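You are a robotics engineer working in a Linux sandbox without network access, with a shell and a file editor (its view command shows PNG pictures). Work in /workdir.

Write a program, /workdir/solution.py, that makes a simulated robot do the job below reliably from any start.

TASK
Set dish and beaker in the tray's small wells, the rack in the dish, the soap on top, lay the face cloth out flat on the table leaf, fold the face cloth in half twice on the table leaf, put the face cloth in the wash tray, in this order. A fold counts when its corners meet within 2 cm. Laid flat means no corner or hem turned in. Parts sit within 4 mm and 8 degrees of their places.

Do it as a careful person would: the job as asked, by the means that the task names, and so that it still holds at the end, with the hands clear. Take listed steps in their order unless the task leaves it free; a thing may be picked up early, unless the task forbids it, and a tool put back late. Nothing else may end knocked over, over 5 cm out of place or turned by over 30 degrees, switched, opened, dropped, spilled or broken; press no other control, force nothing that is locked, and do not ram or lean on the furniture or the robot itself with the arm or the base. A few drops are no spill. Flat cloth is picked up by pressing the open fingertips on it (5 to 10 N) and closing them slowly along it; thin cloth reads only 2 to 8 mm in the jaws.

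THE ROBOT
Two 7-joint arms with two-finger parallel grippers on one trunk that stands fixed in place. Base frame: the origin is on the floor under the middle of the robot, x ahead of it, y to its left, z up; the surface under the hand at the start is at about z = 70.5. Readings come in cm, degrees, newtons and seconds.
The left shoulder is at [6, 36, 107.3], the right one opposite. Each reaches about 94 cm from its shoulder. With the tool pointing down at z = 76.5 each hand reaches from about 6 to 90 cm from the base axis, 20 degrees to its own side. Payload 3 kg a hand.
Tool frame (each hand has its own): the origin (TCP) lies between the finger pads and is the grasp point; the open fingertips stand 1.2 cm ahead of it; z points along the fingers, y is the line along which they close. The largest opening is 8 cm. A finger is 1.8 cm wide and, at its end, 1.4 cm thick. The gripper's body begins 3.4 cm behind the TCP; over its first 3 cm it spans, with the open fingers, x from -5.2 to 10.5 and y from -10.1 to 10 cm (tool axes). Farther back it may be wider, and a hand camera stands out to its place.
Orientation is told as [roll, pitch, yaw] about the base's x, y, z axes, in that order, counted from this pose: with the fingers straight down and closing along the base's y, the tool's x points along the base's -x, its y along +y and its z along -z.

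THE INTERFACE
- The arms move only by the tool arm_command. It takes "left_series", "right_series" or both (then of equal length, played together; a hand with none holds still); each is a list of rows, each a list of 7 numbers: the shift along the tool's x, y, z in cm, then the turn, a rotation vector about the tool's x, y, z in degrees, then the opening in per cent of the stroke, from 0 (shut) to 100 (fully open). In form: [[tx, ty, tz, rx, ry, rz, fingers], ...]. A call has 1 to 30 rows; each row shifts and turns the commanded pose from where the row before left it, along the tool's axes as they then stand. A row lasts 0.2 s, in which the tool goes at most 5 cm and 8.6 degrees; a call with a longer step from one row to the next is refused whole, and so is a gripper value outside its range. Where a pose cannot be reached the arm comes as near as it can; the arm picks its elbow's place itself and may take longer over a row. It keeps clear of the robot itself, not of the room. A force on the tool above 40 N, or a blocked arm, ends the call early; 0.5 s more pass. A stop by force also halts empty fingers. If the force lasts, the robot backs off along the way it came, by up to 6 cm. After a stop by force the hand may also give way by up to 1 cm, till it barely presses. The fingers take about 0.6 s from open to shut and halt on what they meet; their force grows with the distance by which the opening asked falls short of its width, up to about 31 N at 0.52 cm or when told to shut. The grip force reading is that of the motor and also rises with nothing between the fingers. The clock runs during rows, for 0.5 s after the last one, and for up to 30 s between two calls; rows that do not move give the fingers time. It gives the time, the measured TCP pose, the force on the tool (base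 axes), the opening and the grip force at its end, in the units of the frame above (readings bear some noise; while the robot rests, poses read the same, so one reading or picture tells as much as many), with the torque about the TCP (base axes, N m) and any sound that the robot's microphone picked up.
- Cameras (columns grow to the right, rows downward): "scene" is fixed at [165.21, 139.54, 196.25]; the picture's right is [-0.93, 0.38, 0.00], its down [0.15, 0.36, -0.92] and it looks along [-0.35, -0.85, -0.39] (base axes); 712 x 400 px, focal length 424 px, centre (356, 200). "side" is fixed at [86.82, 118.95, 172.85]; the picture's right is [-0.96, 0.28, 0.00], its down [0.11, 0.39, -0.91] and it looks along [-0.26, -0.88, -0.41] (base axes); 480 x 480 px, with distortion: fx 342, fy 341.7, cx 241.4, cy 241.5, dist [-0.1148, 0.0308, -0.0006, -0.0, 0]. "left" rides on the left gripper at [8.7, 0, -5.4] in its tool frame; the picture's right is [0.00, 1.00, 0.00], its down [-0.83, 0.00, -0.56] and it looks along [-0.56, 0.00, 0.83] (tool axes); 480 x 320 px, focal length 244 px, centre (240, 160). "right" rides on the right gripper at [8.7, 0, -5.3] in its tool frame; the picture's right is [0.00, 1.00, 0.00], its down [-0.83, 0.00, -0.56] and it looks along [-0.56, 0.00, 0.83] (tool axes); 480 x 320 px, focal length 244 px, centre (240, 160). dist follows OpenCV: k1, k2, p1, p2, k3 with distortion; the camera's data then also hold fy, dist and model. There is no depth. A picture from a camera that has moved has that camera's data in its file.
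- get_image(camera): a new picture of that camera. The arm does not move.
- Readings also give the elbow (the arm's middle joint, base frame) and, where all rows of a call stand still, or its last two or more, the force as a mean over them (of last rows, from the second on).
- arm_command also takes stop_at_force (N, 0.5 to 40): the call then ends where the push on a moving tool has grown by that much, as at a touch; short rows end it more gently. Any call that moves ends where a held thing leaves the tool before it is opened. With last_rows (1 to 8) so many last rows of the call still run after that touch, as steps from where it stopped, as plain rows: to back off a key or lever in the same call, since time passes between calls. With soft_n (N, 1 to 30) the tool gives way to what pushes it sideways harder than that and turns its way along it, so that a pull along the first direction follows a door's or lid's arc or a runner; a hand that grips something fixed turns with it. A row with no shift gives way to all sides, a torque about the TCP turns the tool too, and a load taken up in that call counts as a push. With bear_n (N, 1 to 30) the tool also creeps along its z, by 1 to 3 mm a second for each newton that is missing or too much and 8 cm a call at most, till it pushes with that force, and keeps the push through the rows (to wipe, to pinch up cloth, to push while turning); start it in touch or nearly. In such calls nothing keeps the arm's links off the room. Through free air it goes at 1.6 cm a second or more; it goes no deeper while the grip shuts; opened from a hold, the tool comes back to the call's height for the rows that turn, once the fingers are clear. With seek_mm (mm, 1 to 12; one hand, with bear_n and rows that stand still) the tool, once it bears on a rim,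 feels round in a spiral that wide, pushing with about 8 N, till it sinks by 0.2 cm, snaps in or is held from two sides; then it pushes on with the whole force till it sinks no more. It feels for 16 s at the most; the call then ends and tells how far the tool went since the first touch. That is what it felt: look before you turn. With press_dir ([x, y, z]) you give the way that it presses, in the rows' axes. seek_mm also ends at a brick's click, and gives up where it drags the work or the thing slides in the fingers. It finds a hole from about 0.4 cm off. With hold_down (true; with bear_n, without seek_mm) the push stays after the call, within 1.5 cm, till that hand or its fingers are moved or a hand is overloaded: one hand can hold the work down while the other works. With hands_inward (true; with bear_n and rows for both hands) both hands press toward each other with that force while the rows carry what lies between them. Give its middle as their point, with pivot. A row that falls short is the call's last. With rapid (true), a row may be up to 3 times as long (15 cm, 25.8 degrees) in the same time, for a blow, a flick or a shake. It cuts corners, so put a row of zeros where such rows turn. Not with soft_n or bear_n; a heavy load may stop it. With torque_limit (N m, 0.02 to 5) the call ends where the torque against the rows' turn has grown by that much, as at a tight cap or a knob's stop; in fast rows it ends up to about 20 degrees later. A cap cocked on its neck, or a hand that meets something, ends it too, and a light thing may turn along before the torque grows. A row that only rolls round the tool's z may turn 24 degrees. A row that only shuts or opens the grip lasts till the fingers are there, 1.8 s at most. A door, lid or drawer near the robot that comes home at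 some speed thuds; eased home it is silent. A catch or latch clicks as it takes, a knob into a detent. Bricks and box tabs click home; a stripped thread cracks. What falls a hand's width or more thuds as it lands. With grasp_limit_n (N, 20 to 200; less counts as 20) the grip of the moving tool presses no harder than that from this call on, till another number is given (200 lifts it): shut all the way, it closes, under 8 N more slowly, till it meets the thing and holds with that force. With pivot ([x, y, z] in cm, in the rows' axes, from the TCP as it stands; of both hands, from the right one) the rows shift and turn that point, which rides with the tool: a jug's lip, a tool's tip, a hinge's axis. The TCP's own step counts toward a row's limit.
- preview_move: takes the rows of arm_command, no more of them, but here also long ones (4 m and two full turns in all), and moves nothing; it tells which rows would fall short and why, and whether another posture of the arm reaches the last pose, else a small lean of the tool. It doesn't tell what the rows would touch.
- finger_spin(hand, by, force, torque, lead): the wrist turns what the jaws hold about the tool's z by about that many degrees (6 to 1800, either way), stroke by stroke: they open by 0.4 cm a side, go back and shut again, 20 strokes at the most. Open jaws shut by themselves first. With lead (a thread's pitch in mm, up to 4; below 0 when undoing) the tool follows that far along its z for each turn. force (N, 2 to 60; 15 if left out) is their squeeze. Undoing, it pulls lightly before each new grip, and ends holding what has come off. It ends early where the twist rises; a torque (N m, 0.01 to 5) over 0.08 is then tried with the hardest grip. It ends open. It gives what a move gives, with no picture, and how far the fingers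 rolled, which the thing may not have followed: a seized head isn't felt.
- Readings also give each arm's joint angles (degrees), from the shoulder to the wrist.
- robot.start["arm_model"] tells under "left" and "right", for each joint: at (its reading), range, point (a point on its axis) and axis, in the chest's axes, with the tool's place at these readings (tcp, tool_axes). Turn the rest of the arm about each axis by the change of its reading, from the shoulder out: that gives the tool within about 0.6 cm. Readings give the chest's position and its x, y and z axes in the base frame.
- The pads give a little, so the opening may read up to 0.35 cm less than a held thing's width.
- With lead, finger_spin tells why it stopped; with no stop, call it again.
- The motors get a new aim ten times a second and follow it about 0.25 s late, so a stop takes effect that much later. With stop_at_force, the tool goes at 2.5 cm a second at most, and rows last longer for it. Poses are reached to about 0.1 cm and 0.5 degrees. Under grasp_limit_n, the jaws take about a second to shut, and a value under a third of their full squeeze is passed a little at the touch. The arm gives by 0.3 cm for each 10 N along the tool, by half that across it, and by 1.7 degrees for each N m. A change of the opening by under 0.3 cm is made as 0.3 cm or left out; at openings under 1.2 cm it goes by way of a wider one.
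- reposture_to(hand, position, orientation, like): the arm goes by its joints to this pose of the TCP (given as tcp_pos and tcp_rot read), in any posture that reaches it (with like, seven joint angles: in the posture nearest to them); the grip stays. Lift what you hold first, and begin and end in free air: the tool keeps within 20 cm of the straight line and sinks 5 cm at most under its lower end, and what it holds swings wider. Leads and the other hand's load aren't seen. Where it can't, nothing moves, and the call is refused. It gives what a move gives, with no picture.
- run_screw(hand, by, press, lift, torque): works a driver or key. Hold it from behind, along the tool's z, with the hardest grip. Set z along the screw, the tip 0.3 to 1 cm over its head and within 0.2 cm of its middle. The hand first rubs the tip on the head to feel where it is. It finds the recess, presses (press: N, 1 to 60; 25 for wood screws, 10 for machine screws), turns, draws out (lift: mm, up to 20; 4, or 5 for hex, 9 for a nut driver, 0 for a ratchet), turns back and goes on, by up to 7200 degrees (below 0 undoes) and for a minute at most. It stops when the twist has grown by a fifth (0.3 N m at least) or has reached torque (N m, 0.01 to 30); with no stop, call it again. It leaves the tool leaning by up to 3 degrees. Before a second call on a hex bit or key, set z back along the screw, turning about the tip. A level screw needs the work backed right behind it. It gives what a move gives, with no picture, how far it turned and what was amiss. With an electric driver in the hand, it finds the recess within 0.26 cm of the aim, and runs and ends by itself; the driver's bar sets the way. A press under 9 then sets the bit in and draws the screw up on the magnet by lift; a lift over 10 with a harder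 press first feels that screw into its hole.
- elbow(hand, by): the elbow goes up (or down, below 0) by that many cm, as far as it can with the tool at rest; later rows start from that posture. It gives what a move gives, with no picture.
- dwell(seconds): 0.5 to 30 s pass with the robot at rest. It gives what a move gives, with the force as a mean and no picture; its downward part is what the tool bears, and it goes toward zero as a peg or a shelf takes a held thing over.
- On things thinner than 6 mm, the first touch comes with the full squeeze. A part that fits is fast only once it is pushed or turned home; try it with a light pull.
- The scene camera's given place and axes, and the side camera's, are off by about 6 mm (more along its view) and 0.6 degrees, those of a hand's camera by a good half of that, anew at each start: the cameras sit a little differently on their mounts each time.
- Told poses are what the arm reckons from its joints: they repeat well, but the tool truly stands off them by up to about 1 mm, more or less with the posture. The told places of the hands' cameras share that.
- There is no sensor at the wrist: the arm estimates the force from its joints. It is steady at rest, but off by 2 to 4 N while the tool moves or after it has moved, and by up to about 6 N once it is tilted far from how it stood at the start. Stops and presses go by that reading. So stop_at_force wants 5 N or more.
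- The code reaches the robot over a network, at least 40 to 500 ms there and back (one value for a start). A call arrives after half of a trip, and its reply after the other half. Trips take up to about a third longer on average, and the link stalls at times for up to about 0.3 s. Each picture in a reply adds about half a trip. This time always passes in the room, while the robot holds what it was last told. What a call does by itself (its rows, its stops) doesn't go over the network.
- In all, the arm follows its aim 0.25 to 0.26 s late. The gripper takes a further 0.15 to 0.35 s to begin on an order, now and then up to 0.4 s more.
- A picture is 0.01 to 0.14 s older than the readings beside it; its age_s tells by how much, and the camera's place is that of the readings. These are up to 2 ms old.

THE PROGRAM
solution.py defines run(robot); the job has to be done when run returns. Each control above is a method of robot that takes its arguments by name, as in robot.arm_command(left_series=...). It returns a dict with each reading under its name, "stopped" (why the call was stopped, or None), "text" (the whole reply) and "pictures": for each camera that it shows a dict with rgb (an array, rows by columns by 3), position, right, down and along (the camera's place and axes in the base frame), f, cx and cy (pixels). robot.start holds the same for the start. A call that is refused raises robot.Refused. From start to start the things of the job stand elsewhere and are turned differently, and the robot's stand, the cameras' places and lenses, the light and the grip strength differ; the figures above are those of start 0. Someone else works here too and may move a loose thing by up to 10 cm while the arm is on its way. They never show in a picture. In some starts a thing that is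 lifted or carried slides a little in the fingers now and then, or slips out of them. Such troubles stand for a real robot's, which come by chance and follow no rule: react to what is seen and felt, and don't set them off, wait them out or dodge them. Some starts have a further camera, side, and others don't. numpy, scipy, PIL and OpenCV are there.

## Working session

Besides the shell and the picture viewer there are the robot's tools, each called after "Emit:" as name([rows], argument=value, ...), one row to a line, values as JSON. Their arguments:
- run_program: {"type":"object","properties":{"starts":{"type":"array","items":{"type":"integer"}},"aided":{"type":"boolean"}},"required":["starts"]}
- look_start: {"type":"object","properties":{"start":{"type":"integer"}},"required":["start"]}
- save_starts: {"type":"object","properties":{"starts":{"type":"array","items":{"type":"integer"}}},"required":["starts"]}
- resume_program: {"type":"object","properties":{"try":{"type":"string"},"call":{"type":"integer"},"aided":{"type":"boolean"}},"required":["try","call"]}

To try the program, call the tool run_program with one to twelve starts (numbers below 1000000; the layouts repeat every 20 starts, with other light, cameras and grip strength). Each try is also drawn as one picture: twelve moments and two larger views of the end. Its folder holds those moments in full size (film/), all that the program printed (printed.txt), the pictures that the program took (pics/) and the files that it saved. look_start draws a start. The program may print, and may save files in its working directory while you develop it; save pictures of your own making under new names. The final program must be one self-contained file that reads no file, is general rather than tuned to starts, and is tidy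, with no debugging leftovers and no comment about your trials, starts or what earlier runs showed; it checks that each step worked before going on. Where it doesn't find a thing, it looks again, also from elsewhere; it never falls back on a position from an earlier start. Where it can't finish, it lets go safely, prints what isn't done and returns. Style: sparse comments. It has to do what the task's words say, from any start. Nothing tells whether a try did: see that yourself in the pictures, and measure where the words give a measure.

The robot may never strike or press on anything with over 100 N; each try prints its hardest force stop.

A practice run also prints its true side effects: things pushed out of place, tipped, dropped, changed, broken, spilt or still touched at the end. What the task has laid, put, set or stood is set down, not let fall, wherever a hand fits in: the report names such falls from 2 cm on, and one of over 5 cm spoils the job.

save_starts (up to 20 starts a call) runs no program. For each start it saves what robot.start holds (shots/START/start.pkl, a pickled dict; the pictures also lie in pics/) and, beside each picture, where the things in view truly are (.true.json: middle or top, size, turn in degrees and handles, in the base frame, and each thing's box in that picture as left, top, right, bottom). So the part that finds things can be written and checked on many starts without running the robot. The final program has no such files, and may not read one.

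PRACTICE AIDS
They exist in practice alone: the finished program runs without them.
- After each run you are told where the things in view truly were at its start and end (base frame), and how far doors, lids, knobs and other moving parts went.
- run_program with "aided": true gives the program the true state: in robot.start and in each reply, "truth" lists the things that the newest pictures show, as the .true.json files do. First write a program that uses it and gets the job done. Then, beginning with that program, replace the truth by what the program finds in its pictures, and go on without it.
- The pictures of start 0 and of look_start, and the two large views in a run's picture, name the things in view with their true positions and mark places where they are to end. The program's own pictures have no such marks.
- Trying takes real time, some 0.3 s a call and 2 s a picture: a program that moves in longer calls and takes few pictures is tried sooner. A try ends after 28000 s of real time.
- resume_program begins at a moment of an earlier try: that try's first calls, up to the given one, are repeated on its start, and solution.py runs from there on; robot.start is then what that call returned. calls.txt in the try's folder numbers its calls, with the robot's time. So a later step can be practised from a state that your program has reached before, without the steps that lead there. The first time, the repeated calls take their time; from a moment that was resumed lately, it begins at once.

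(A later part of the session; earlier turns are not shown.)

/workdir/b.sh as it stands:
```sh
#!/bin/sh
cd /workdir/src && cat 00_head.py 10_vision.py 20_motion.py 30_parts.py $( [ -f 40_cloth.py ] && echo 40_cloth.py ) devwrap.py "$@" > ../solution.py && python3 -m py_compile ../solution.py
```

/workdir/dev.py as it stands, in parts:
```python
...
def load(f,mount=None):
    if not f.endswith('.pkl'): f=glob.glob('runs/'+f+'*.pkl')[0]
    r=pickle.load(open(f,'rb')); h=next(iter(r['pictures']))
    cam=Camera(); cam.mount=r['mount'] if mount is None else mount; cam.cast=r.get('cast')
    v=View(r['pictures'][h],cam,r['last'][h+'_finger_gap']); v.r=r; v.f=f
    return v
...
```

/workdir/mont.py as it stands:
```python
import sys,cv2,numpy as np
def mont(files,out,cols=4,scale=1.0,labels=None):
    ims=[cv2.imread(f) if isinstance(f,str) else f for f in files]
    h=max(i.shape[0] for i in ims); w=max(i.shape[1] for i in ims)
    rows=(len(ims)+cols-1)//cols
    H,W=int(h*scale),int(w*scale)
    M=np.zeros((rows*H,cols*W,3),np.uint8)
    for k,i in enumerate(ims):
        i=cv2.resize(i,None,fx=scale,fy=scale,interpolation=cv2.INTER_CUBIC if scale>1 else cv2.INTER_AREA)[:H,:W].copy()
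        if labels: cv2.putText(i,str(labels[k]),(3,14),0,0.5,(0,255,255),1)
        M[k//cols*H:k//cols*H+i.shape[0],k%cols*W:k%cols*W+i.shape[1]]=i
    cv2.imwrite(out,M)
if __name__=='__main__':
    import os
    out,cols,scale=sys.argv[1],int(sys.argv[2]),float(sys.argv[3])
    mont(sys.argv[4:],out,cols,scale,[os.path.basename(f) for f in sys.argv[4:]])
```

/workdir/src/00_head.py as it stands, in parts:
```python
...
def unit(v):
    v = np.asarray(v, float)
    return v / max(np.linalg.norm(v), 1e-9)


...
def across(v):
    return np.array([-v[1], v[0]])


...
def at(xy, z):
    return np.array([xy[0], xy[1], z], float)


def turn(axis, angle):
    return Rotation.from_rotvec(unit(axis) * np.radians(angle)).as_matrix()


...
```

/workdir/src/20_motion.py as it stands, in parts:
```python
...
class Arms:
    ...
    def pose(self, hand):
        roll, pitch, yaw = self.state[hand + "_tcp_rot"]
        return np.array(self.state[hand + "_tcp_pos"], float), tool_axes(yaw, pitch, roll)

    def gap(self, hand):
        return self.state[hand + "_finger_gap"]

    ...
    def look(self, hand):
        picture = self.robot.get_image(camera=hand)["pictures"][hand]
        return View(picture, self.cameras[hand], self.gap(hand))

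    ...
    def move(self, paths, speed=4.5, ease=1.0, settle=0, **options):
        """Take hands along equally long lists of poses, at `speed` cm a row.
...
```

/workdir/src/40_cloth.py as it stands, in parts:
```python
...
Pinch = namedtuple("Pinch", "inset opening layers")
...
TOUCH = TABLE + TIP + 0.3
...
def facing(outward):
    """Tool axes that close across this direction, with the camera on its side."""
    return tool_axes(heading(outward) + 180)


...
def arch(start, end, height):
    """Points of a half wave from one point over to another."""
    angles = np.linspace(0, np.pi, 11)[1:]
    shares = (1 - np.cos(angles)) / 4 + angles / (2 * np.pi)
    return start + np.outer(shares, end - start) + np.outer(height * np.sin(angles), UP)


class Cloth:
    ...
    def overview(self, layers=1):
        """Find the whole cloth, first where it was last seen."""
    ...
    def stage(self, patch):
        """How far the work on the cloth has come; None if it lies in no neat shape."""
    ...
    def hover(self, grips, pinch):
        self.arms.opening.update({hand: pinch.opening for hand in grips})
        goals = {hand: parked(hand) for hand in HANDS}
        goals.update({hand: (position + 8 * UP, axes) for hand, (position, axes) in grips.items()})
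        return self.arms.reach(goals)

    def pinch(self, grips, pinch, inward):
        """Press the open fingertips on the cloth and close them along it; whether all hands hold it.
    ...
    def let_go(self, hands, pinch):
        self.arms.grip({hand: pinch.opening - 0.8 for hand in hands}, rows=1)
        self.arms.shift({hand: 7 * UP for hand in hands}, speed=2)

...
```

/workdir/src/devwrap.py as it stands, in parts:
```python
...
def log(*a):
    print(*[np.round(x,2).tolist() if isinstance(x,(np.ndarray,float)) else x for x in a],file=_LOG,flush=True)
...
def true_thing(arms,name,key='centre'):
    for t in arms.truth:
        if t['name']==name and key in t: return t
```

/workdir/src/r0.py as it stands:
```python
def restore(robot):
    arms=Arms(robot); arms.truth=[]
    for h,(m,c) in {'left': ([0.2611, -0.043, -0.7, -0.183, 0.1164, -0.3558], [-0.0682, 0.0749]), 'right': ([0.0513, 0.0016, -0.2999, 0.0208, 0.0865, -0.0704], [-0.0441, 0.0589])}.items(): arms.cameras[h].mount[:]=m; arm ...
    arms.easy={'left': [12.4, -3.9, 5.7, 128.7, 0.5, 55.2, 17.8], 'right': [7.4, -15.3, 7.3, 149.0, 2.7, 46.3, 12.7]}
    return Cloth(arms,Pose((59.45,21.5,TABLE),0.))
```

```bash
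cd /workdir && for f in src/devwrap.py src/clog.py src/w1.py src/e12.py src/e13.py src/r0.py res.py sumr.py calln.py lm.py mock.py; do echo "=== $f"; cat $f; done
```

```text
=== src/devwrap.py
import pickle, time, sys
_T0=time.time()
_look=Arms.look
def _tag():
    f=sys._getframe(2); n=[]
    while f and len(n)<2:
        if f.f_code.co_name not in('<lambda>','<listcomp>'): n.append(f.f_code.co_name)
        f=f.f_back
    return '-'.join(n[::-1])
def look(self,hand):
    r=dict(self.robot.get_image(camera=hand)); self.n=getattr(self,'n',-1)+1
    r['last']={k:v for k,v in self.state.items() if k not in('pictures','truth')}; r['mount']=self.cameras[hand].mount.copy(); r['cast']=self.cameras[hand].cast
    r['truth']=[t for t in r.get('truth',[]) if t['name'] not in('cotton wipe','small drawer')]
    self.truth=r['truth']
    pickle.dump(r,open('L%03d_%s_%s.pkl'%(self.n,hand[0],_tag()),'wb'))
    log('look',self.n,hand,_tag(),[(t['own_corners'],t['lies_open'],t['top_z']) for t in r['truth'] if t['name']=='face cloth'] if CLOTHLOG[0] else '')
    return View(r['pictures'][hand],self.cameras[hand],self.gap(hand))
Arms.look=look
CLOTHLOG=[False]
_LOG=open('log.txt','a')
def log(*a):
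    print(*[np.round(x,2).tolist() if isinstance(x,(np.ndarray,float)) else x for x in a],file=_LOG,flush=True)
_send=Arms.send
def send(self,rows,**o):
    ok=_send(self,rows,**o); s=self.state
    log('  t%.0f'%s['clock'],_tag(),len(next(iter(rows.values()))),o or '',*[(h[0],s[h+'_tcp_pos'],s[h+'_tcp_rot'],s[h+'_force'],s[h+'_finger_gap']) for h in rows],(s['stopped'] or '')[:90],*[l for l in s['text'].split('\n') if any(k in l for k in('sound','short','heard','reach'))])
    return ok
Arms.send=send
def true_thing(arms,name,key='centre'):
    for t in arms.truth:
        if t['name']==name and key in t: return t
=== src/clog.py
CLOTHLOG[0]=False
def tcs(arms):
    t=true_thing(arms,'face cloth','own_corners')
    return (t['own_corners'],t['lies_open']) if t else None
def _wrap(name,fmt):
    f=getattr(Cloth,name)
    def g(self,*a,**k):
        r=f(self,*a,**k); log('##',name,*fmt(self,a,r)); return r
    setattr(Cloth,name,g)
def cstr(c): return '(%.1f,%.1f a%d f%.1f)'%(*c.tip,c.angle,c.flaw)
def _ov(s,a,r):
    q,m=r.quad(); return ['n%d'%s.arms.n,'area %d'%r.area,q.round(1).tolist(),side_lengths(q).round(1).tolist(),'misfit %.1f ruck %.1f'%(m,r.rucked),'stage',s.stage(r),'TRUE',tcs(s.arms)]
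_wrap('overview',_ov)
_wrap('best_pair',lambda s,a,r:['%.1f'%r[0],r[1] and {h:cstr(c) for h,c in r[1].items()},[cstr(c) for c in a[0].corners()]])
_wrap('take_corners',lambda s,a,r:[r,{h:(cstr(c),s.arms.gap(h)) for h,c in a[0].items()}])
_wrap('take_side',lambda s,a,r:[r,s.arms.gap(a[0]),s.arms.pose(a[0])[0]])
_wrap('carry',lambda s,a,r:[r,[s.arms.pose(h)[0].round(1).tolist() for h in a[0]]])
for n in('pull','lay','fold_once','fold_again','stow'): _wrap(n,lambda s,a,r:[r,'t%d'%s.arms.state['clock']])
def cloth_stage(cl):
    try: cl.put_away(); print('done',cl.arms.state['clock'],int(time.time()-_T0))
    except Failed as e: print('FAILED',e,cl.arms.state['clock'],int(time.time()-_T0))
_carry=Cloth.carry
def carry(self,paths,*a,**k):
    h=next(iter(paths)); fold=sys._getframe(1).f_code.co_name.startswith('fold')
    if fold: self.arms.look(h); log('## held',tcs(self.arms))
    r=_carry(self,paths,*a,**k)
    if fold: self.arms.look(h); log('## over',tcs(self.arms))
    return r
Cloth.carry=carry
=== src/w1.py
_misfit=Parts.misfit
def misfit(self,shape,below):
    r=_misfit(self,shape,below); log('misfit',shape.name,below,*(r or [None])); return r
Parts.misfit=misfit
_sits=Parts.sits
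def sits(self,shape):
    r=_sits(self,shape); log('sits',shape.name,r,self.poses[shape].foot-self.seat_pose(shape).foot,self.poses[shape].yaw); return r
Parts.sits=sits
_find=Parts.find
def find(self,shape):
    _find(self,shape); p=self.poses[shape]; print('find',shape.name,p.foot.round(1),round(p.yaw),round(p.tilt))
Parts.find=find
def run(robot):
    arms=Arms(robot); parts=Parts(arms)
    try:
        parts.survey()
        log('survey',*[(s.name,p.foot.round(2).tolist(),round(p.yaw,1)) for s,p in parts.poses.items()],arms.cameras['left'].mount,arms.cameras['right'].mount)
        for shape in SEATS: parts.seat(shape)
        log('## parts done',arms.state['clock'],len(open('log.txt').readlines()))
        cloth_stage(Cloth(arms,parts.tray))
    except Failed as e: print('FAILED',e)
    except Exception as e:
        import traceback; log(traceback.format_exc()); print('CRASH',e)
=== src/e12.py
import os
RUN=int(os.path.basename(os.getcwd())[:3])
def tc(arms): return np.array(true_thing(arms,'face cloth','own_corners')['own_corners'])
VAR={15:dict(inset=1.7,op=3.8,path='arch',tilt=0,short=4.2),
     16:dict(inset=1.7,op=3.8,path='low',tilt=0,short=4.2),
     17:dict(inset=2.3,op=3.8,path='low',tilt=30,short=4.2),
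     19:dict(inset=2.2,op=3.8,path='arch',tilt=0,short=4.2),
 20:dict(inset=1.2,op=3.8,path='arch',tilt=0,short=3.7),
 21:dict(inset=1.7,op=3.8,path='arch',tilt=0,short=4.0,anchor=1)}
def run(robot):
    v=VAR[RUN]; cl=restore(robot); arms=cl.arms
    arms.look('right'); C=tc(arms)
    pin=Pinch(v['inset'],v['op'],1)
    G={h:(at(c[:2]-(v['inset'],1.6*SIDE[h]),TOUCH),facing((0,SIDE[h]))) for h,c in zip(HANDS,C[:1:-1])}
    if v.get('anchor'):
        g=arms.grip
        def grip(o,rows=3,drift=None,**k):
            if drift: drift={h:np.array([-(v['op']-0.5)/2,0,0]) for h in o}
            return g(o,rows,drift,**k)
        arms.grip=grip
    cl.hover(G,pin); ok=cl.pinch(G,pin); arms.look('left'); arms.look('right'); C=tc(arms)
    print(v,ok,[arms.gap(h) for h in HANDS],'held',C.tolist())
    P={}
    for h,near in zip(HANDS,C):
        p,ax=arms.pose(h); e=np.array([near[0]+v['short'],near[1]-1.6*SIDE[h]-1.0])
        if v['path']=='arch': pts=arch(p,at(e,TOUCH+2.6),10.5)
        else: pts=[at(p[:2]+s*(e-p[:2]),TOUCH+z) for s,z in((.04,3),(.15,6),(.3,8),(.45,8),(.6,6),(.75,3.5),(.88,2.0),(1,1.3+v['tilt']/20))]
        P[h]=[(q,turn([0,1,0],-v['tilt']*min(1,(k+1)/len(pts)*1.2))@ax) for k,q in enumerate(pts)]
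    print(arms.move(P,speed=2.2),[arms.pose(h)[0].tolist() for h in HANDS]); arms.look('left'); arms.look('right'); print('over',tc(arms).tolist())
    cl.let_go(HANDS,pin); arms.look('left'); arms.look('right'); C=tc(arms); print('end',C.tolist(),(C[3]-C[0]).round(1),(C[2]-C[1]).round(1))
=== src/e13.py
import os
RUN=int(os.path.basename(os.getcwd())[:3])
def tc(arms): return np.array(true_thing(arms,'face cloth','own_corners')['own_corners'])
VAR={23:dict(inset=2.3,op=4.4,tilt=35,short=5.0,z=3.6),
     24:dict(inset=3.0,op=5.0,tilt=35,short=6.0,z=3.6),
     25:dict(inset=2.0,op=4.4,tilt=0,short=5.5,z=2.6)}
def run(robot):
    v=VAR[RUN]; cl=restore(robot); arms=cl.arms
    quad=np.array([[45.7, 2.7], [47.0, -27.6], [61.2, -27.3], [60.9, 2.7]])
    pin=Pinch(v['inset'],v['op'],2)
    ok=cl.take_side('right',quad,pin); arms.look('right')
    p,ax=arms.pose('right'); print(v,ok,arms.gap('right'),p,'held',tc(arms).tolist())
    left = unit(quad[0] + quad[3] - quad[1] - quad[2])
    end = at((quad[1] + quad[2]) / 2 + v['short'] * left, TOUCH + v['z'])
    pts=arch(p,end,10)
    print(arms.move({'right':[(q,turn([1,0,0],v['tilt']*min(1,(k+1)/8))@ax) for k,q in enumerate(pts)]},speed=2.2),arms.pose('right')[0]); arms.look('right'); print('over',tc(arms).tolist())
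    cl.let_go(['right'],pin); arms.look('right'); C=tc(arms); print('end',C.tolist(),(C-C[1]).round(1).tolist())
=== src/r0.py
def restore(robot):
    arms=Arms(robot); arms.truth=[]
    for h,(m,c) in {'left': ([0.2611, -0.043, -0.7, -0.183, 0.1164, -0.3558], [-0.0682, 0.0749]), 'right': ([0.0513, 0.0016, -0.2999, 0.0208, 0.0865, -0.0704], [-0.0441, 0.0589])}.items(): arms.cameras[h].mount[:]=m; arms.cameras[h].cast=None if c is None else np.array(c)
    arms.easy={'left': [12.4, -3.9, 5.7, 128.7, 0.5, 55.2, 17.8], 'right': [7.4, -15.3, 7.3, 149.0, 2.7, 46.3, 12.7]}
    return Cloth(arms,Pose((59.45,21.5,TABLE),0.))
=== res.py
import sys,glob,pickle,json,numpy as np
run=sys.argv[1]; s=int(run.split('start')[1])%20
M={}
for f in sorted(glob.glob(f'runs/{run}/L*.pkl')):
    r=pickle.load(open(f,'rb')); M[next(iter(r['pictures']))]=(r['mount'].round(4).tolist(),None if r['cast'] is None else r['cast'].round(4).tolist())
st=pickle.load(open(f'shots/{s}/start.pkl','rb'))
tray=[t for f in glob.glob(f'shots/{s}/pics/*.true.json') for t in json.load(open(f))['things'] if t['name']=='wash tray' and 'centre' in t][0]['centre']
open('src/r0.py','w').write(f'''def restore(robot):
    arms=Arms(robot); arms.truth=[]
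    for h,(m,c) in {M}.items(): arms.cameras[h].mount[:]=m; arms.cameras[h].cast=None if c is None else np.array(c)
    arms.easy={ {h:list(st[h+"_joint angles"]) for h in("left","right")} }
    return Cloth(arms,Pose(({tray[0]-0.05},{tray[1]},TABLE),0.))
''')
=== sumr.py
import sys,glob,re,ast,numpy as np
for d in sorted(sum([glob.glob('runs/'+a+'*') for a in sys.argv[1:]],[])):
    out=[]; 
    for l in open(d+'/log.txt'):
        if l.startswith('## overview'):
            n=l.split()[2]; st=re.search(r'stage (\w+)',l).group(1); tr=l.split('TRUE')[1].strip(); t=ast.literal_eval(tr)
            s='%s:%s'%(n,st[0])
            if t:
                c=np.array(t[0])[:,:2]; D=np.linalg.norm(c[:,None]-c,axis=2); s+='/%d'%round(t[1]*100)
                if st=='1': s+='[%.1f]'%np.sort(D,axis=1)[:,1].max()
                if st in'23': s+='[%.1f]'%D.max()
            out.append(s)
        elif l.startswith('## best_pair'): out.append('c'+l.split()[2])
        elif l.startswith('## take') and l.split()[2]=='False': out.append('MISS')
        elif l.startswith('## carry False'): out.append('DROP')
        elif l.startswith('## ') and l.split()[1] not in('take_corners','take_side','carry','held','over','parts'): out.append(l.split()[1].upper()[:6]+' |')
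    print(d[5:],' '.join(out))
=== calln.py
import sys
n=int(sys.argv[2]); print([l.split()[0] for l in open(f'runs/{sys.argv[1]}/calls.txt') if 'get_image' in l][n])
=== lm.py
import sys,pickle,glob,os,cv2,numpy as np
from mont import mont
out,cols,scale=sys.argv[1],int(sys.argv[2]),float(sys.argv[3])
ims=[];lab=[]
for f in sys.argv[4:]:
    r=pickle.load(open(f,'rb')); p=next(iter(r['pictures'].values()))
    im=p['rgb'][...,::-1].copy()
    im=np.clip(im*(110/max(40,np.percentile(im,70))),0,255).astype(np.uint8)
    for t in r.get('truth',[]):
        if t['name']=='face cloth':
            for k,c in enumerate(t['own_corners']):
                d=np.array(c)-p['position']; z=d@p['along']
                if z>0:
                    u=(int(p['cx']+p['f']*(d@p['right'])/z),int(p['cy']+p['f']*(d@p['down'])/z))
                    cv2.circle(im,u,5,(0,0,255),1); cv2.putText(im,str(k),(u[0]+5,u[1]-5),0,0.4,(0,0,255),1)
    ims.append(im); lab.append(os.path.basename(os.path.dirname(f))[4:]+' '+os.path.basename(f)[:-4])
mont(ims,out,cols,scale,lab)
=== mock.py
"""offline smoke test of the cloth code: kinematic robot, flat green polygon"""
from dev import *
import sys
class Fake:
    class Refused(Exception): pass
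    def __init__(s,poly,rng,flaky=0):
        s.poly=np.array(poly,float); s.rng=rng; s.flaky=flaky; s.layers=1; s.worst=[99,0]; s.t=0
        s.p={h:parked(h)[0].copy() for h in HANDS}; s.a={h:tool_axes() for h in HANDS}; s.g={h:8. for h in HANDS}; s.start=s.state()
    def state(s,stopped=None):
        d={'stopped':stopped,'text':'','clock':s.t}; sep=dist(s.p['left'],s.p['right'])
        for h in HANDS:
            d[h+'_tcp_pos']=s.p[h].tolist(); d[h+'_tcp_rot']=Rotation.from_matrix(s.a[h]@np.diag([-1.,1,-1])).as_euler('xyz',degrees=True).tolist()
            d[h+'_force']=[0,-SIDE[h]*3*max(sep-25,0)*(s.g[h]<1),0]; d[h+'_finger_gap']=s.g[h]; d[h+'_joint angles']=[0]*7
        return d
    def arm_command(s,left_series=None,right_series=None,**o):
        for h,rows in(('left',left_series),('right',right_series)):
            assert rows is None or 1<=len(rows)<=30
            for r in rows or []:
                assert np.linalg.norm(r[:3])<=5 and np.linalg.norm(r[3:6])<=8.6 and 0<=r[6]<=100,r
                s.p[h]=s.p[h]+s.a[h]@r[:3]; s.a[h]=s.a[h]@Rotation.from_rotvec(r[3:6],degrees=True).as_matrix()
                s.g[h]=max(r[6]*.08,.45*s.layers); st=stretch(h,s.p[h],s.a[h]); s.worst=[min(s.worst[0],st),max(s.worst[1],st)]
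                if st>70.5 or st<21.5: s.bad=getattr(s,'bad',set())|{(sys._getframe(3).f_code.co_name,sys._getframe(4).f_code.co_name,h,int(st))}
        s.t+=.2*len(left_series or right_series)+.7
        return s.state('stop' if s.rng.random()<s.flaky else None)
    def reposture_to(s,hand,position,orientation,like=None):
        s.p[hand]=np.array(position); s.a[hand]=tool_axes(*orientation[::-1]); return s.state()
    def get_image(s,camera):
        a=s.a[camera]; pos=s.p[camera]+a@CAMERA_AT; R,D,A=a@[0,1,0],a@CAMERA_DOWN,a@CAMERA_ALONG
        v,u=np.indices((320,480)); ray=((u-239.5)/244)[...,None]*R+((v-159.5)/244)[...,None]*D+A
        t=(TABLE+.3-pos[2])/np.minimum(ray[...,2],-1e-3); xy=pos[:2]+t[...,None]*ray[...,:2]
        m=cv2.fillPoly(np.zeros((1400,2000),np.uint8),[np.round((s.poly[:,::-1]+(100,0))*10).astype(np.int32)],1)
        g=cv2.remap(m,((xy[...,1]+100)*10).astype(np.float32),(xy[...,0]*10).astype(np.float32),cv2.INTER_NEAREST)>0
        rgb=np.where(g[...,None],[55,105,70],[120,120,120])+s.rng.normal(0,2,(320,480,3))
        return {'pictures':{camera:dict(rgb=rgb.astype(np.uint8),position=pos,right=R,down=D,along=A,f=244,cx=240,cy=160)}}
def rect(c,w,l): return [np.array(c)+d for d in((-w/2,l/2),(-w/2,-l/2),(w/2,-l/2),(w/2,l/2))]
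def trial(X,Y,flaky=0,seed=0):
    m=np.array([X-10,Y-27]); blob=m+np.array([(-4,11),(-8,8),(-7,0),(-6,-6),(3,-14),(9,-5),(8,4),(3,9)])
    rb=Fake(blob,np.random.default_rng(seed),flaky); cl=Cloth(Arms(rb),Pose((X-1,Y,TABLE),0.)); acts=[]
    def hook(name,after):
        f=getattr(cl,name)
        def g(*a,**k):
            r=f(*a,**k); acts.append(name)
            if r is not False: rb.poly,rb.layers=after(); rb.poly=np.array(rb.poly)
            return r
        setattr(cl,name,g)
    hook('pull',lambda:(rb.poly+(1,0),1)); hook('lay',lambda:(rect(cl.home,29.7,29.7),1)); hook('fold_once',lambda:(rect(cl.home-(7.5,0),14.6,29.7),2))
    hook('fold_again',lambda:(rect(cl.home-(7.5,7.5),14.8,15),4)); hook('stow',lambda:(rect(cl.well,14.8,15),4))
    try: cl.put_away()
    except Failed as e: acts.append(str(e))
    print(X,Y,acts,np.round(rb.worst,1),int(rb.t),sorted(getattr(rb,'bad',[])))
if __name__=='__main__':
    for X,Y in((45.5,16.5),(45.5,36.5),(60.5,36.5),(65.5,31.5),(60.5,21.5)): trial(X,Y)
    for k in range(2): trial(55.5,26.5,.05,k)
```

```bash
cd /workdir && cat > fstat.py <<'EOF'
"""per fold: true corners relative to near-right one, (x,y) each"""
import sys,glob,re,ast,numpy as np
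def order(c):
    c=np.array(c); return c
for d in sorted(sum([glob.glob('runs/'+a+'*') for a in sys.argv[1:]],[])):
    idx=None; last=None; out=[]
    for l in open(d+'/log.txt'):
        if l.startswith('## overview'):
            st=re.search(r'stage (\w+)',l).group(1); t=ast.literal_eval(l.split('TRUE')[1].strip()); rk=re.search(r'ruck ([\d.]+)',l).group(1)
            if not t: continue
            c=np.array(t[0])
            if st=='0':
                m=c.mean(0); idx=sorted(range(4),key=lambda k:(np.degrees(np.arctan2(*(c[k]-m)[1::-1]))-90)%360)
            elif idx and last=='fold_once':
                q=c[idx]; out.append('H L(%.1f,%.1f) R(%.1f,%.1f)'%(*(q[3]-q[0])[:2],*(q[2]-q[1])[:2]))
            elif idx and last in('fold_again','stow'):
                q=c[idx]-c[idx[1]]; D=np.linalg.norm(q[:,None,:2]-q[:,:2],axis=2).max(); D3=np.linalg.norm(q[:,None]-q,axis=2).max()
                out.append('%s%s b(%.1f,%.1f) in(%.1f,%.1f) out(%.1f,%.1f,%.1f) =%.1f/%.1f r%s'%('Q' if last=='fold_again' else 'S',st[0],*q[2,:2],*q[3,:2],*q[0],D,D3,rk))
            last=None
        elif l.startswith('## ') and l.split()[1] in('fold_once','fold_again','stow','lay','pull'): last=l.split()[1]
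    print(d[5:].replace('start',''),' | '.join(out))
EOF
python3 fstat.py 027; ls runs/027_start24 | head -20; python3 - <<'EOF'
import pickle,glob
r=pickle.load(open(sorted(glob.glob('/workdir/runs/027_start22/L*.pkl'))[-1],'rb'))
for t in r['truth']: print(t)
EOF
```

```text
027_20 H L(-0.4,-0.3) R(-0.1,-0.3) | Q2 b(-0.2,-0.3) in(0.2,-0.6) out(0.1,0.7,2.1) =1.3/2.2 r0.8 | S3 b(-0.4,0.1) in(0.1,-0.2) out(0.0,1.0,2.2) =1.2/2.4 r0.6
027_21 H L(0.2,-0.1) R(0.5,-0.6) | QN b(0.3,-0.5) in(0.1,-1.0) out(-0.4,1.5,2.2) =2.5/2.8 r4.3 | H L(-0.5,-0.4) R(0.9,-0.7) | Q2 b(0.7,-0.6) in(0.2,-0.7) out(0.2,0.7,1.9) =1.4/2.0 r0.8 | S3 b(0.7,-0.6) in(0.1,-0.7) out(0.1,0.7,2.0) =1.4/2.1 r0.1
027_22 H L(0.2,0.3) R(1.0,-0.5) | Q2 b(0.8,-0.3) in(0.5,-0.7) out(-0.2,1.6,2.1) =2.4/2.6 r2.8 | S3 b(0.6,-0.3) in(0.3,-0.7) out(-0.6,1.6,2.2) =2.5/2.8 r1.4
027_23 H L(0.2,-0.4) R(0.3,0.1) | Q2 b(0.2,0.1) in(0.5,-0.8) out(-0.2,0.8,1.8) =1.7/2.0 r1.6 | S3 b(0.0,0.2) in(0.5,-0.5) out(-0.4,1.4,1.8) =2.1/2.3 r0.2
027_24 H L(0.1,-0.5) R(1.0,-1.0) | QN b(1.0,-0.9) in(-0.1,4.6) out(-0.2,7.3,2.6) =8.3/8.4 r18.6
027_25 H L(-0.4,-0.4) R(-0.3,-0.3) | Q2 b(-0.5,-0.3) in(-0.3,-0.5) out(0.0,0.6,2.4) =1.1/2.5 r0.2 | S3 b(-0.5,0.1) in(-0.2,-0.2) out(-0.2,0.9,2.4) =1.1/2.6 r0.0
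027_28 H L(-0.2,-0.8) R(0.4,-0.4) | Q2 b(0.3,-0.4) in(0.3,-0.9) out(-0.2,0.3,2.0) =1.3/2.0 r0.0 | S3 b(0.3,-0.2) in(0.3,-0.6) out(-0.2,0.5,2.0) =1.2/2.1 r0.2
027_30 H L(0.0,-0.5) R(0.2,-0.2) | Q2 b(0.2,-0.2) in(0.7,-0.7) out(0.0,0.8,2.0) =1.7/2.2 r1.7 | S3 b(0.1,0.0) in(0.6,-0.6) out(-0.1,0.8,2.0) =1.6/2.2 r0.0
027_33 H L(-0.3,-0.6) R(-0.1,-0.2) | QN b(-0.2,-0.2) in(0.4,-0.5) out(0.1,1.4,2.2) =1.9/2.6 r5.0
027_39 H L(-0.8,-0.8) R(0.1,-0.6) | Q2 b(0.0,-0.6) in(-0.2,-0.7) out(0.2,0.3,2.6) =1.1/2.6 r0.0 | S3 b(0.0,-0.3) in(-0.1,-0.6) out(0.3,0.4,2.6) =1.1/2.6 r0.0
L000_l_find_tray-inspect.pkl
L001_l_find_tray-inspect.pkl
L002_l_find_tray-inspect.pkl
L003_l_find_tray-inspect.pkl
L004_l_survey-inspect.pkl
L005_l_survey-inspect.pkl
L006_r_survey-inspect.pkl
L007_r_survey-inspect.pkl
L008_l_seat-pick.pkl
L009_l_seat-pick.pkl
L010_l_misfit-misfit.pkl
L011_l_sits-sits.pkl
L012_l_seat-pick.pkl
L013_l_seat-pick.pkl
L014_l_misfit-misfit.pkl
L015_l_sits-sits.pkl
L016_r_shift_part-pick.pkl
L017_r_shift_part-pick.pkl
L018_l_seat-pick.pkl
L019_l_seat-pick.pkl
{'name': 'soap dish', 'centre': [59.9, 40.5, 72.3], 'size': [9.0, 5.8, 2.4], 'yaw': -90.0, 'tilt': 0, 'foot_top_z': [71.1, 73.5]}
{'name': 'soap rack', 'centre': [59.9, 40.5, 73.1], 'size': [7.8, 4.6, 1.6], 'yaw': 90.0, 'tilt': 0, 'foot_top_z': [72.3, 73.9]}
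{'name': 'bar of soap', 'centre': [59.9, 40.6, 75.0], 'size': [6.8, 4.2, 2.2], 'yaw': 90.0, 'tilt': 0, 'foot_top_z': [73.9, 76.1]}
{'name': 'beaker', 'centre': [59.9, 30.7, 75.1], 'size': [5.4, 5.4, 8.0], 'yaw': -88.0, 'tilt': 0, 'foot_top_z': [71.1, 79.1]}
{'name': 'face cloth', 'centre': [45.3, 36.5, 72.4], 'corners': [[52.8, 43.5, 72.4], [38.7, 44.3, 73.0], [38.2, 28.8, 72.5], [52.5, 29.2, 71.5]], 'top_z': 74.3, 'own_corners': [[37.3, 31.1, 73.6], [37.9, 29.5, 71.4], [38.5, 29.2, 72.0], [38.2, 28.8, 72.5]], 'lies_open': 0.26}
{'name': 'table leaf', 'top': [50.5, -9.5, 70.5], 'size': [117.0, 35.0], 'yaw': -90.0}
{'name': 'wash tray', 'top': [45.5, 36.5, 71.1], 'size': [19.5, 19.5], 'yaw': -90.0}
{'name': 'wash tray', 'centre': [49.5, 36.5, 71.5], 'size': [21.0, 29.0, 2.0], 'yaw': -90.0, 'tilt': 0, 'foot_top_z': [70.5, 72.5]}
```

```bash
cd /workdir && cat > src/e14.py <<'EOF'
import os
RUN=int(os.path.basename(os.getcwd())[:3])
def tc(arms): return np.array(true_thing(arms,'face cloth','own_corners')['own_corners'])
VAR={28:dict(inset=3.0,op=5.0,tilt=35,short=6.1,z=3.6,off=2.3),
     29:dict(inset=2.3,op=4.4,tilt=35,short=5.0,z=3.6,off=0),
     30:dict(inset=3.0,op=5.0,tilt=55,short=6.3,z=5.6,off=0),
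     31:dict(inset=1.3,op=5.0,tilt=65,short=3.0,z=3.6,off=0,cross=1),
     32:dict(inset=2.4,op=4.4,tilt=50,short=5.3,z=5.0,off=1.5)}
def run(robot):
    v=VAR[RUN]; cl=restore(robot); arms=cl.arms
    quad=np.array([[40.0,-4.4],[40.5,-34.7],[54.9,-34.0],[55.0,-4.1]])
    pin=Pinch(v['inset'],v['op'],2)
    left = unit(quad[0] + quad[3] - quad[1] - quad[2]); near=across(left)
    axes=facing(left) if v.get('cross') else facing(near)
    G={'right':(at((quad[0]+quad[3])/2+v['off']*near-v['inset']*left,TOUCH),axes)}
    cl.hover(G,pin); arms.look('right'); C0=tc(arms)
    idx=sorted(range(4),key=lambda k:(C0[k,1]<-20,C0[k,2]))
    ok=cl.pinch(G,pin,{'right':-left}); arms.look('right')
    p,ax=arms.pose('right'); print(ok,arms.gap('right'))
    end = at((quad[1] + quad[2]) / 2 + v['short'] * left+(v['off']+0.3)*near, TOUCH + v['z'])
    pts=arch(p,end,10 if v['z']<4 else 9)
    def rel():
        C=tc(arms)[idx]; return (C-C[2]).round(1)[[3,1,0]].tolist()
    ok=arms.move({'right':[(q,turn(at(near,0),-v['tilt']*min(1,(k+1)/8))@ax) for k,q in enumerate(pts)]},speed=2.2); arms.look('right'); print(ok,'over',rel())
    cl.let_go(['right'],pin); cl.middle=quad.mean(0)-6*left; P=cl.overview(4); print('end b,in,out',rel(),'ruck %.1f'%P.rucked,cl.stage(P))
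EOF
python3 res.py 027_start24 && ./b.sh r0.py clog.py e14.py && sed -n 155,162p runs/027_start24/calls.txt
```

```text
155 264.3 s arm_command
156 266.0 s arm_command
157 269.9 s arm_command
158 270.0 s get_image
159 270.2 s get_image
160 274.8 s arm_command
161 274.9 s get_image
162 277.2 s arm_command
```

Emit:
resume_program(try="027_start24", call=159, aided=true)

```text
start 24: the program ran to its end; ended at 293 s after 14 calls; force stops 3, the hardest at 40 N; side effects: none; picture: runs/028_start24/film.png
truly, at the start (base frame, cm): soap dish middle [69.0, -5.7, 71.7], turned -103.0 degrees; soap rack middle [66.1, -28.9, 71.3], turned 17.0 degrees; bar of soap middle [60.0, -15.1, 71.6], turned -104.0 degrees; beaker middle [56.9, 0.9, 74.5], turned -102.0 degrees; face cloth middle [45.9, -8.1, 72.9], its own corners [[41.3, 4.0, 70.8], [39.1, -6.8, 70.8], [49.2, -21.7, 70.8], [44.8, 1.6, 75.7]], 27% lying open; table leaf top [55.5, -29.5, 70.5], turned -90.0 degrees; wash tray top [50.5, 16.5, 71.1], turned -90.0 degrees; wash tray middle [54.5, 16.5, 71.5], turned -90.0 degrees
truly, at the end (base frame, cm): soap dish middle [65.0, 20.5, 72.3], turned -90.0 degrees; soap rack middle [65.0, 20.5, 73.1], turned 90.0 degrees; bar of soap middle [65.0, 20.6, 75.0], turned -90.0 degrees; beaker middle [64.9, 10.8, 75.1], turned -108.0 degrees; face cloth middle [46.9, -26.1, 71.9], its own corners [[38.7, -29.8, 74.6], [39.0, -26.4, 73.6], [39.7, -33.4, 70.8], [40.7, -34.2, 71.7]], 26% lying open; table leaf top [55.5, -29.5, 70.5], turned -90.0 degrees; wash tray top [50.5, 16.5, 71.1], turned -90.0 degrees; wash tray middle [54.5, 16.5, 71.5], turned -90.0 degrees; cotton wipe middle [84.0, -33.3, 70.7], its own corners [[79.9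, -38.3, 70.6], [86.4, -39.0, 70.8], [88.0, -28.3, 70.6], [81.5, -27.6, 70.7]], 100% lying open; cotton wipe middle [87.6, -45.3, 72.6], its own corners [[88.0, -49.6, 72.4], [91.3, -43.8, 72.4], [91.4, -43.5, 72.6], [88.2, -49.3, 72.7]], 57% lying open; cotton wipe middle [86.9, -54.8, 73.1], its own corners [[86.9, -59.1, 72.9], [90.7, -53.7, 72.9], [90.9, -53.5, 73.2], [87.1, -58.9, 73.2]], 57% lying open; cotton wipe middle [82.0, -62.5, 73.1], its own corners [[81.8, -66.7, 72.9], [85.9, -61.5, 72.9], [86.0, -61.3, 73.4], [82.0, -66.5, 73.2]], 58% lying open; cotton wipe middle [86.6, -54.6, 72.6], its own corners [[86.6, -50.4, 72.6], [82.7, -55.7, 72.4], [82.6, -56.0, 72.7], [86.5, -50.6, 72.9]], 58% lying open; cotton wipe middle [81.7, -62.3, 72.6], its own corners [[81.8, -58.1, 72.5], [77.7, -63.2, 72.5], [77.6, -63.5, 72.8], [81.7, -58.3, 72.8]], 58% lying open
True 0.99
True over [[1.1, -0.9, 1.0], [0.6, 7.4, 5.0], [0.1, 8.3, 2.8]]
end b,in,out [[1.0, -0.8, 0.9], [-1.0, 3.6, 3.8], [-0.7, 7.0, 2.8]] ruck 22.9 None
```

```bash
cd /workdir && grep -n -i "force\b.*stop\|stopped\|40 N\|over" runs/027_start24/log.txt | grep -v "^.*## over" | cut -c1-330 | head; python3 lm.py v/a.png 3 1.0 runs/028_start24/L00[1-4]*.pkl runs/028_start24/L000*.pkl
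```

```text
65:  t93 lower-move 11 {'stop_at_force': 6} ('r', [48.46, -25.67, 72.13], [-0.4, 0.1, 0.0], [0.5, -1.0, 2.5], 4.52) stopped in row 11 (right hand): the force on the tool changed by as much as was asked; the
109:look 26 left overview-views_of 
110:look 27 right overview-views_of 
126:look 29 left overview-views_of 
127:look 30 right overview-views_of 
134:  t185 pinch-grip 6 {'bear_n': 7} ('l', [41.12, 0.63, 71.75], [0.0, 0.0, -74.3], [2.0, -0.6, -0.1], 2.96) stopped in row 2 (left hand): the force on the tool passed its limit at 40 N (the readings
135:  t186 pinch-grip 3 {'bear_n': 7} ('l', [41.12, 0.61, 71.76], [0.0, 0.0, -74.3], [3.2, -0.3, 0.0], 1.98) stopped in row 1 (left hand): the force on the tool passed its limit at 40 N (the readings
136:  t188 pinch-grip 3 {'bear_n': 7} ('l', [41.23, 0.5, 71.73], [0.0, 0.0, -74.4], [0.8, -0.2, 0.5], 0.6) stopped in row 2 (left hand): the force on the tool passed its limit at 40 N (the readings
145:look 32 left overview-views_of 
146:look 33 right overview-views_of 
```

View /workdir/v/a.png

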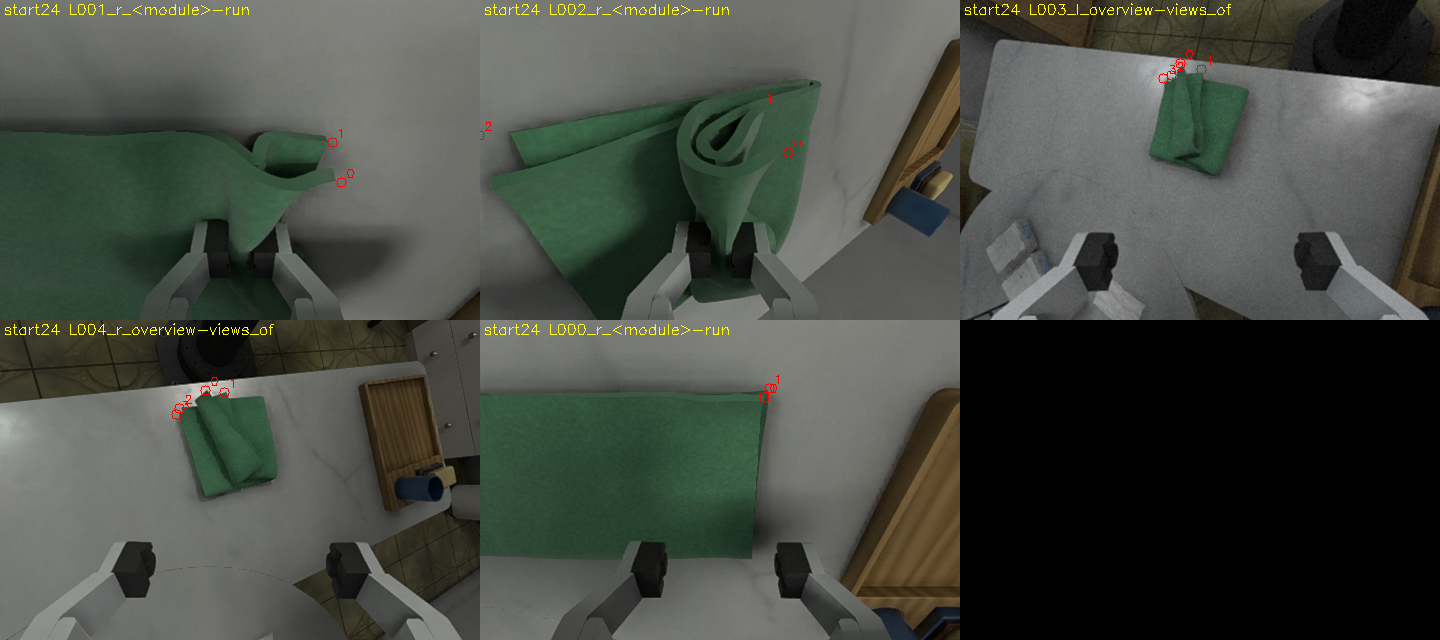

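```bash
cd /workdir && sed -n 127,140p runs/027_start24/log.txt | cut -c1-260; python3 lm.py v/a.png 3 1.0 runs/027_start24/L029*.pkl runs/027_start24/L031*.pkl runs/027_start24/L032*.pkl
```

```text
look 30 right overview-views_of 
## overview n30 area 326 [[37.1, 2.6], [41.1, -19.3], [55.0, -31.1], [52.2, -2.2]] [22.2, 18.2, 29.1, 15.8] misfit 3.5 ruck 22.3 stage None TRUE ([[40.7, 2.4, 70.9], [39.1, -6.8, 70.8], [51.7, -29.5, 71.1], [42.2, -3.6, 75.3]], 0.37)
## best_pair 4.1 {'left': '(52.6,-0.5 a91 f1.0)', 'right': '(52.1,-30.0 a57 f2.5)'} ['(38.3,-5.9 a180 f4.5)', '(52.1,-30.0 a57 f2.5)', '(52.6,-0.5 a91 f1.0)', '(40.6,2.9 a78 f0.6)', '(38.1,-2.2 a150 f4.3)']
  t180 travel-move 15  ('l', [40.94, 0.7, 80.18], [-0.2, -0.2, -78.1], [1.7, -0.5, -0.8], 3.8) ('r', [40.04, -52.07, 99.96], [0.0, -0.3, 0.3], [0.4, -1.4, 3.2], 7.98) 
look 31 left take_corners-close_up 
  t182 pinch-move 7  ('l', [41.07, 0.65, 72.57], [0.1, 0.1, -74.7], [2.1, 0.0, -1.0], 3.8) 
  t184 pinch-grip 4 {'bear_n': 7} ('l', [41.11, 0.59, 71.75], [0.0, 0.0, -74.7], [2.7, 0.1, 3.4], 3.8) 
  t185 pinch-grip 6 {'bear_n': 7} ('l', [41.12, 0.63, 71.75], [0.0, 0.0, -74.3], [2.0, -0.6, -0.1], 2.96) stopped in row 2 (left hand): the force on the tool passed its limit at 40 N (the readings
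  t186 pinch-grip 3 {'bear_n': 7} ('l', [41.12, 0.61, 71.76], [0.0, 0.0, -74.3], [3.2, -0.3, 0.0], 1.98) stopped in row 1 (left hand): the force on the tool passed its limit at 40 N (the readings
  t188 pinch-grip 3 {'bear_n': 7} ('l', [41.23, 0.5, 71.73], [0.0, 0.0, -74.4], [0.8, -0.2, 0.5], 0.6) stopped in row 2 (left hand): the force on the tool passed its limit at 40 N (the readings
  t190 pinch-grip 3 {'bear_n': 7} ('l', [41.24, 0.48, 71.73], [0.0, 0.0, -74.3], [-1.4, 1.0, 7.6], 0.47) 
## take_corners True {'left': ('(40.6,2.9 a78 f0.6)', 0.47)}
  t194 carry-move 16  ('l', [66.57, -5.46, 72.93], [0.0, 0.0, -74.3], [1.1, 0.2, 0.0], 0.45) 
## carry True [[66.6, -5.5, 72.9]]
```

View /workdir/v/a.png

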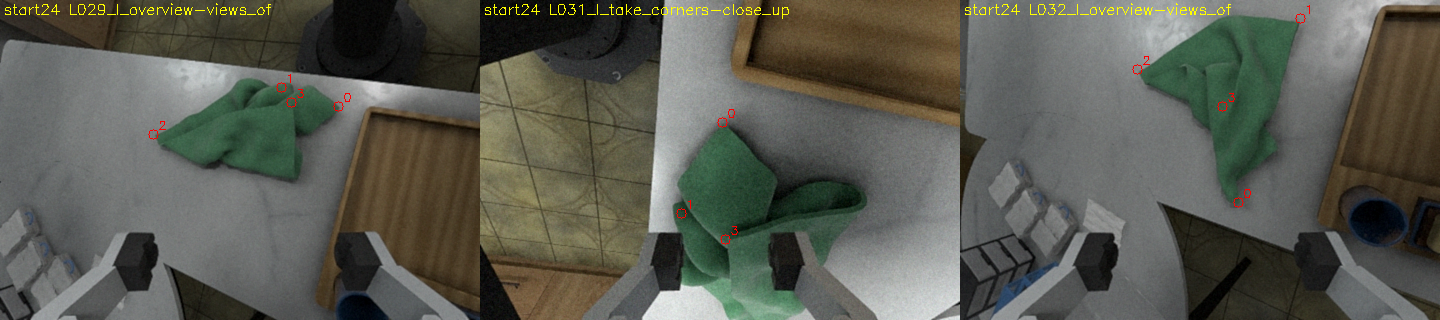

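Emit:
resume_program(try="027_start24", call=159, aided=true)

```text
start 24: the program ran to its end; ended at 294 s after 14 calls; force stops 0; side effects: none; picture: runs/029_start24/film.png
truly, at the start (base frame, cm): soap dish middle [69.0, -5.7, 71.7], turned -103.0 degrees; soap rack middle [66.1, -28.9, 71.3], turned 17.0 degrees; bar of soap middle [60.0, -15.1, 71.6], turned -104.0 degrees; beaker middle [56.9, 0.9, 74.5], turned -102.0 degrees; face cloth middle [45.9, -8.1, 72.9], its own corners [[41.3, 4.0, 70.8], [39.1, -6.8, 70.8], [49.2, -21.7, 70.8], [44.8, 1.6, 75.7]], 27% lying open; table leaf top [55.5, -29.5, 70.5], turned -90.0 degrees; wash tray top [50.5, 16.5, 71.1], turned -90.0 degrees; wash tray middle [54.5, 16.5, 71.5], turned -90.0 degrees
truly, at the end (base frame, cm): soap dish middle [65.0, 20.5, 72.3], turned -90.0 degrees; soap rack middle [65.0, 20.5, 73.1], turned 90.0 degrees; bar of soap middle [65.0, 20.6, 75.0], turned -90.0 degrees; beaker middle [64.9, 10.8, 75.1], turned -108.0 degrees; face cloth middle [47.5, -26.5, 71.7], its own corners [[40.8, -34.3, 71.9], [40.2, -32.7, 73.0], [39.7, -33.4, 70.8], [40.8, -34.3, 71.3]], 26% lying open; table leaf top [55.5, -29.5, 70.5], turned -90.0 degrees; wash tray top [50.5, 16.5, 71.1], turned -90.0 degrees; wash tray middle [54.5, 16.5, 71.5], turned -90.0 degrees; cotton wipe middle [84.0, -33.3, 70.7], its own corners [[79.9, -38.3, 70.6], [86.4, -39.0, 70.8], [88.0, -28.3, 70.6], [81.5, -27.6, 70.7]], 100% lying open; cotton wipe middle [87.6, -45.3, 72.6], its own corners [[88.0, -49.6, 72.4], [91.3, -43.8, 72.4], [91.4, -43.5, 72.6], [88.2, -49.3, 72.7]], 57% lying open; cotton wipe middle [86.9, -54.8, 73.1], its own corners [[86.9, -59.1, 72.9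], [90.7, -53.7, 72.9], [90.9, -53.5, 73.2], [87.1, -58.9, 73.2]], 57% lying open; cotton wipe middle [82.0, -62.5, 73.1], its own corners [[81.8, -66.7, 72.9], [85.9, -61.5, 72.9], [86.0, -61.3, 73.4], [82.0, -66.5, 73.2]], 58% lying open; cotton wipe middle [86.6, -54.6, 72.6], its own corners [[86.6, -50.4, 72.6], [82.7, -55.7, 72.4], [82.6, -56.0, 72.7], [86.5, -50.6, 72.9]], 58% lying open; cotton wipe middle [81.7, -62.3, 72.6], its own corners [[81.8, -58.1, 72.5], [77.7, -63.2, 72.5], [77.6, -63.5, 72.8], [81.7, -58.3, 72.8]], 58% lying open
True 0.88
True over [[1.0, -0.9, 1.0], [0.5, 6.0, 4.9], [0.6, 7.4, 3.3]]
end b,in,out [[1.1, -0.9, 0.5], [1.1, -0.9, 1.1], [0.5, 0.7, 2.2]] ruck 0.7 2
```

Emit:
resume_program(try="027_start24", call=159, aided=true)

```text
start 24: the program ran to its end; ended at 293 s after 14 calls; force stops 0; side effects: none; picture: runs/030_start24/film.png
truly, at the start (base frame, cm): soap dish middle [69.0, -5.7, 71.7], turned -103.0 degrees; soap rack middle [66.1, -28.9, 71.3], turned 17.0 degrees; bar of soap middle [60.0, -15.1, 71.6], turned -104.0 degrees; beaker middle [56.9, 0.9, 74.5], turned -102.0 degrees; face cloth middle [45.9, -8.1, 72.9], its own corners [[41.3, 4.0, 70.8], [39.1, -6.8, 70.8], [49.2, -21.7, 70.8], [44.8, 1.6, 75.7]], 27% lying open; table leaf top [55.5, -29.5, 70.5], turned -90.0 degrees; wash tray top [50.5, 16.5, 71.1], turned -90.0 degrees; wash tray middle [54.5, 16.5, 71.5], turned -90.0 degrees
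truly, at the end (base frame, cm): soap dish middle [65.0, 20.5, 72.3], turned -90.0 degrees; soap rack middle [65.0, 20.5, 73.1], turned 90.0 degrees; bar of soap middle [65.0, 20.6, 75.0], turned -90.0 degrees; beaker middle [64.9, 10.8, 75.1], turned -108.0 degrees; face cloth middle [47.5, -25.8, 71.9], its own corners [[40.2, -27.6, 75.2], [40.1, -25.3, 73.3], [39.8, -33.3, 70.8], [40.8, -34.2, 71.7]], 26% lying open; table leaf top [55.5, -29.5, 70.5], turned -90.0 degrees; wash tray top [50.5, 16.5, 71.1], turned -90.0 degrees; wash tray middle [54.5, 16.5, 71.5], turned -90.0 degrees; cotton wipe middle [84.0, -33.3, 70.7], its own corners [[79.9, -38.3, 70.6], [86.4, -39.0, 70.8], [88.0, -28.3, 70.6], [81.5, -27.6, 70.7]], 100% lying open; cotton wipe middle [87.6, -45.3, 72.6], its own corners [[88.0, -49.6, 72.4], [91.3, -43.8, 72.4], [91.4, -43.5, 72.6], [88.2, -49.3, 72.7]], 57% lying open; cotton wipe middle [86.9, -54.8, 73.1], its own corners [[86.9, -59.1, 72.9], [90.7, -53.7, 72.9], [90.9, -53.5, 73.2], [87.1, -58.9, 73.2]], 57% lying open; cotton wipe middle [82.0, -62.5, 73.1], its own corners [[81.8, -66.7, 72.9], [85.9, -61.5, 72.9], [86.0, -61.3, 73.4], [82.0, -66.5, 73.2]], 58% lying open; cotton wipe middle [86.6, -54.6, 72.6], its own corners [[86.6, -50.4, 72.6], [82.7, -55.7, 72.4], [82.6, -56.0, 72.7], [86.5, -50.6, 72.9]], 58% lying open; cotton wipe middle [81.7, -62.3, 72.6], its own corners [[81.8, -58.1, 72.5], [77.7, -63.2, 72.5], [77.6, -63.5, 72.8], [81.7, -58.3, 72.8]], 58% lying open; cotton wipe middle [86.9, -54.9, 72.0], its own corners [[86.9, -59.1, 71.8], [90.8, -53.8, 71.8], [90.9, -53.6, 72.1], [87.0, -58.9, 72.1]], 57% lying open
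True 0.92
True over [[1.0, -1.0, 1.0], [0.3, 6.9, 6.4], [0.3, 8.6, 3.7]]
end b,in,out [[1.0, -0.9, 0.9], [0.4, 5.7, 4.4], [0.3, 8.0, 2.5]] ruck 18.1 None
```

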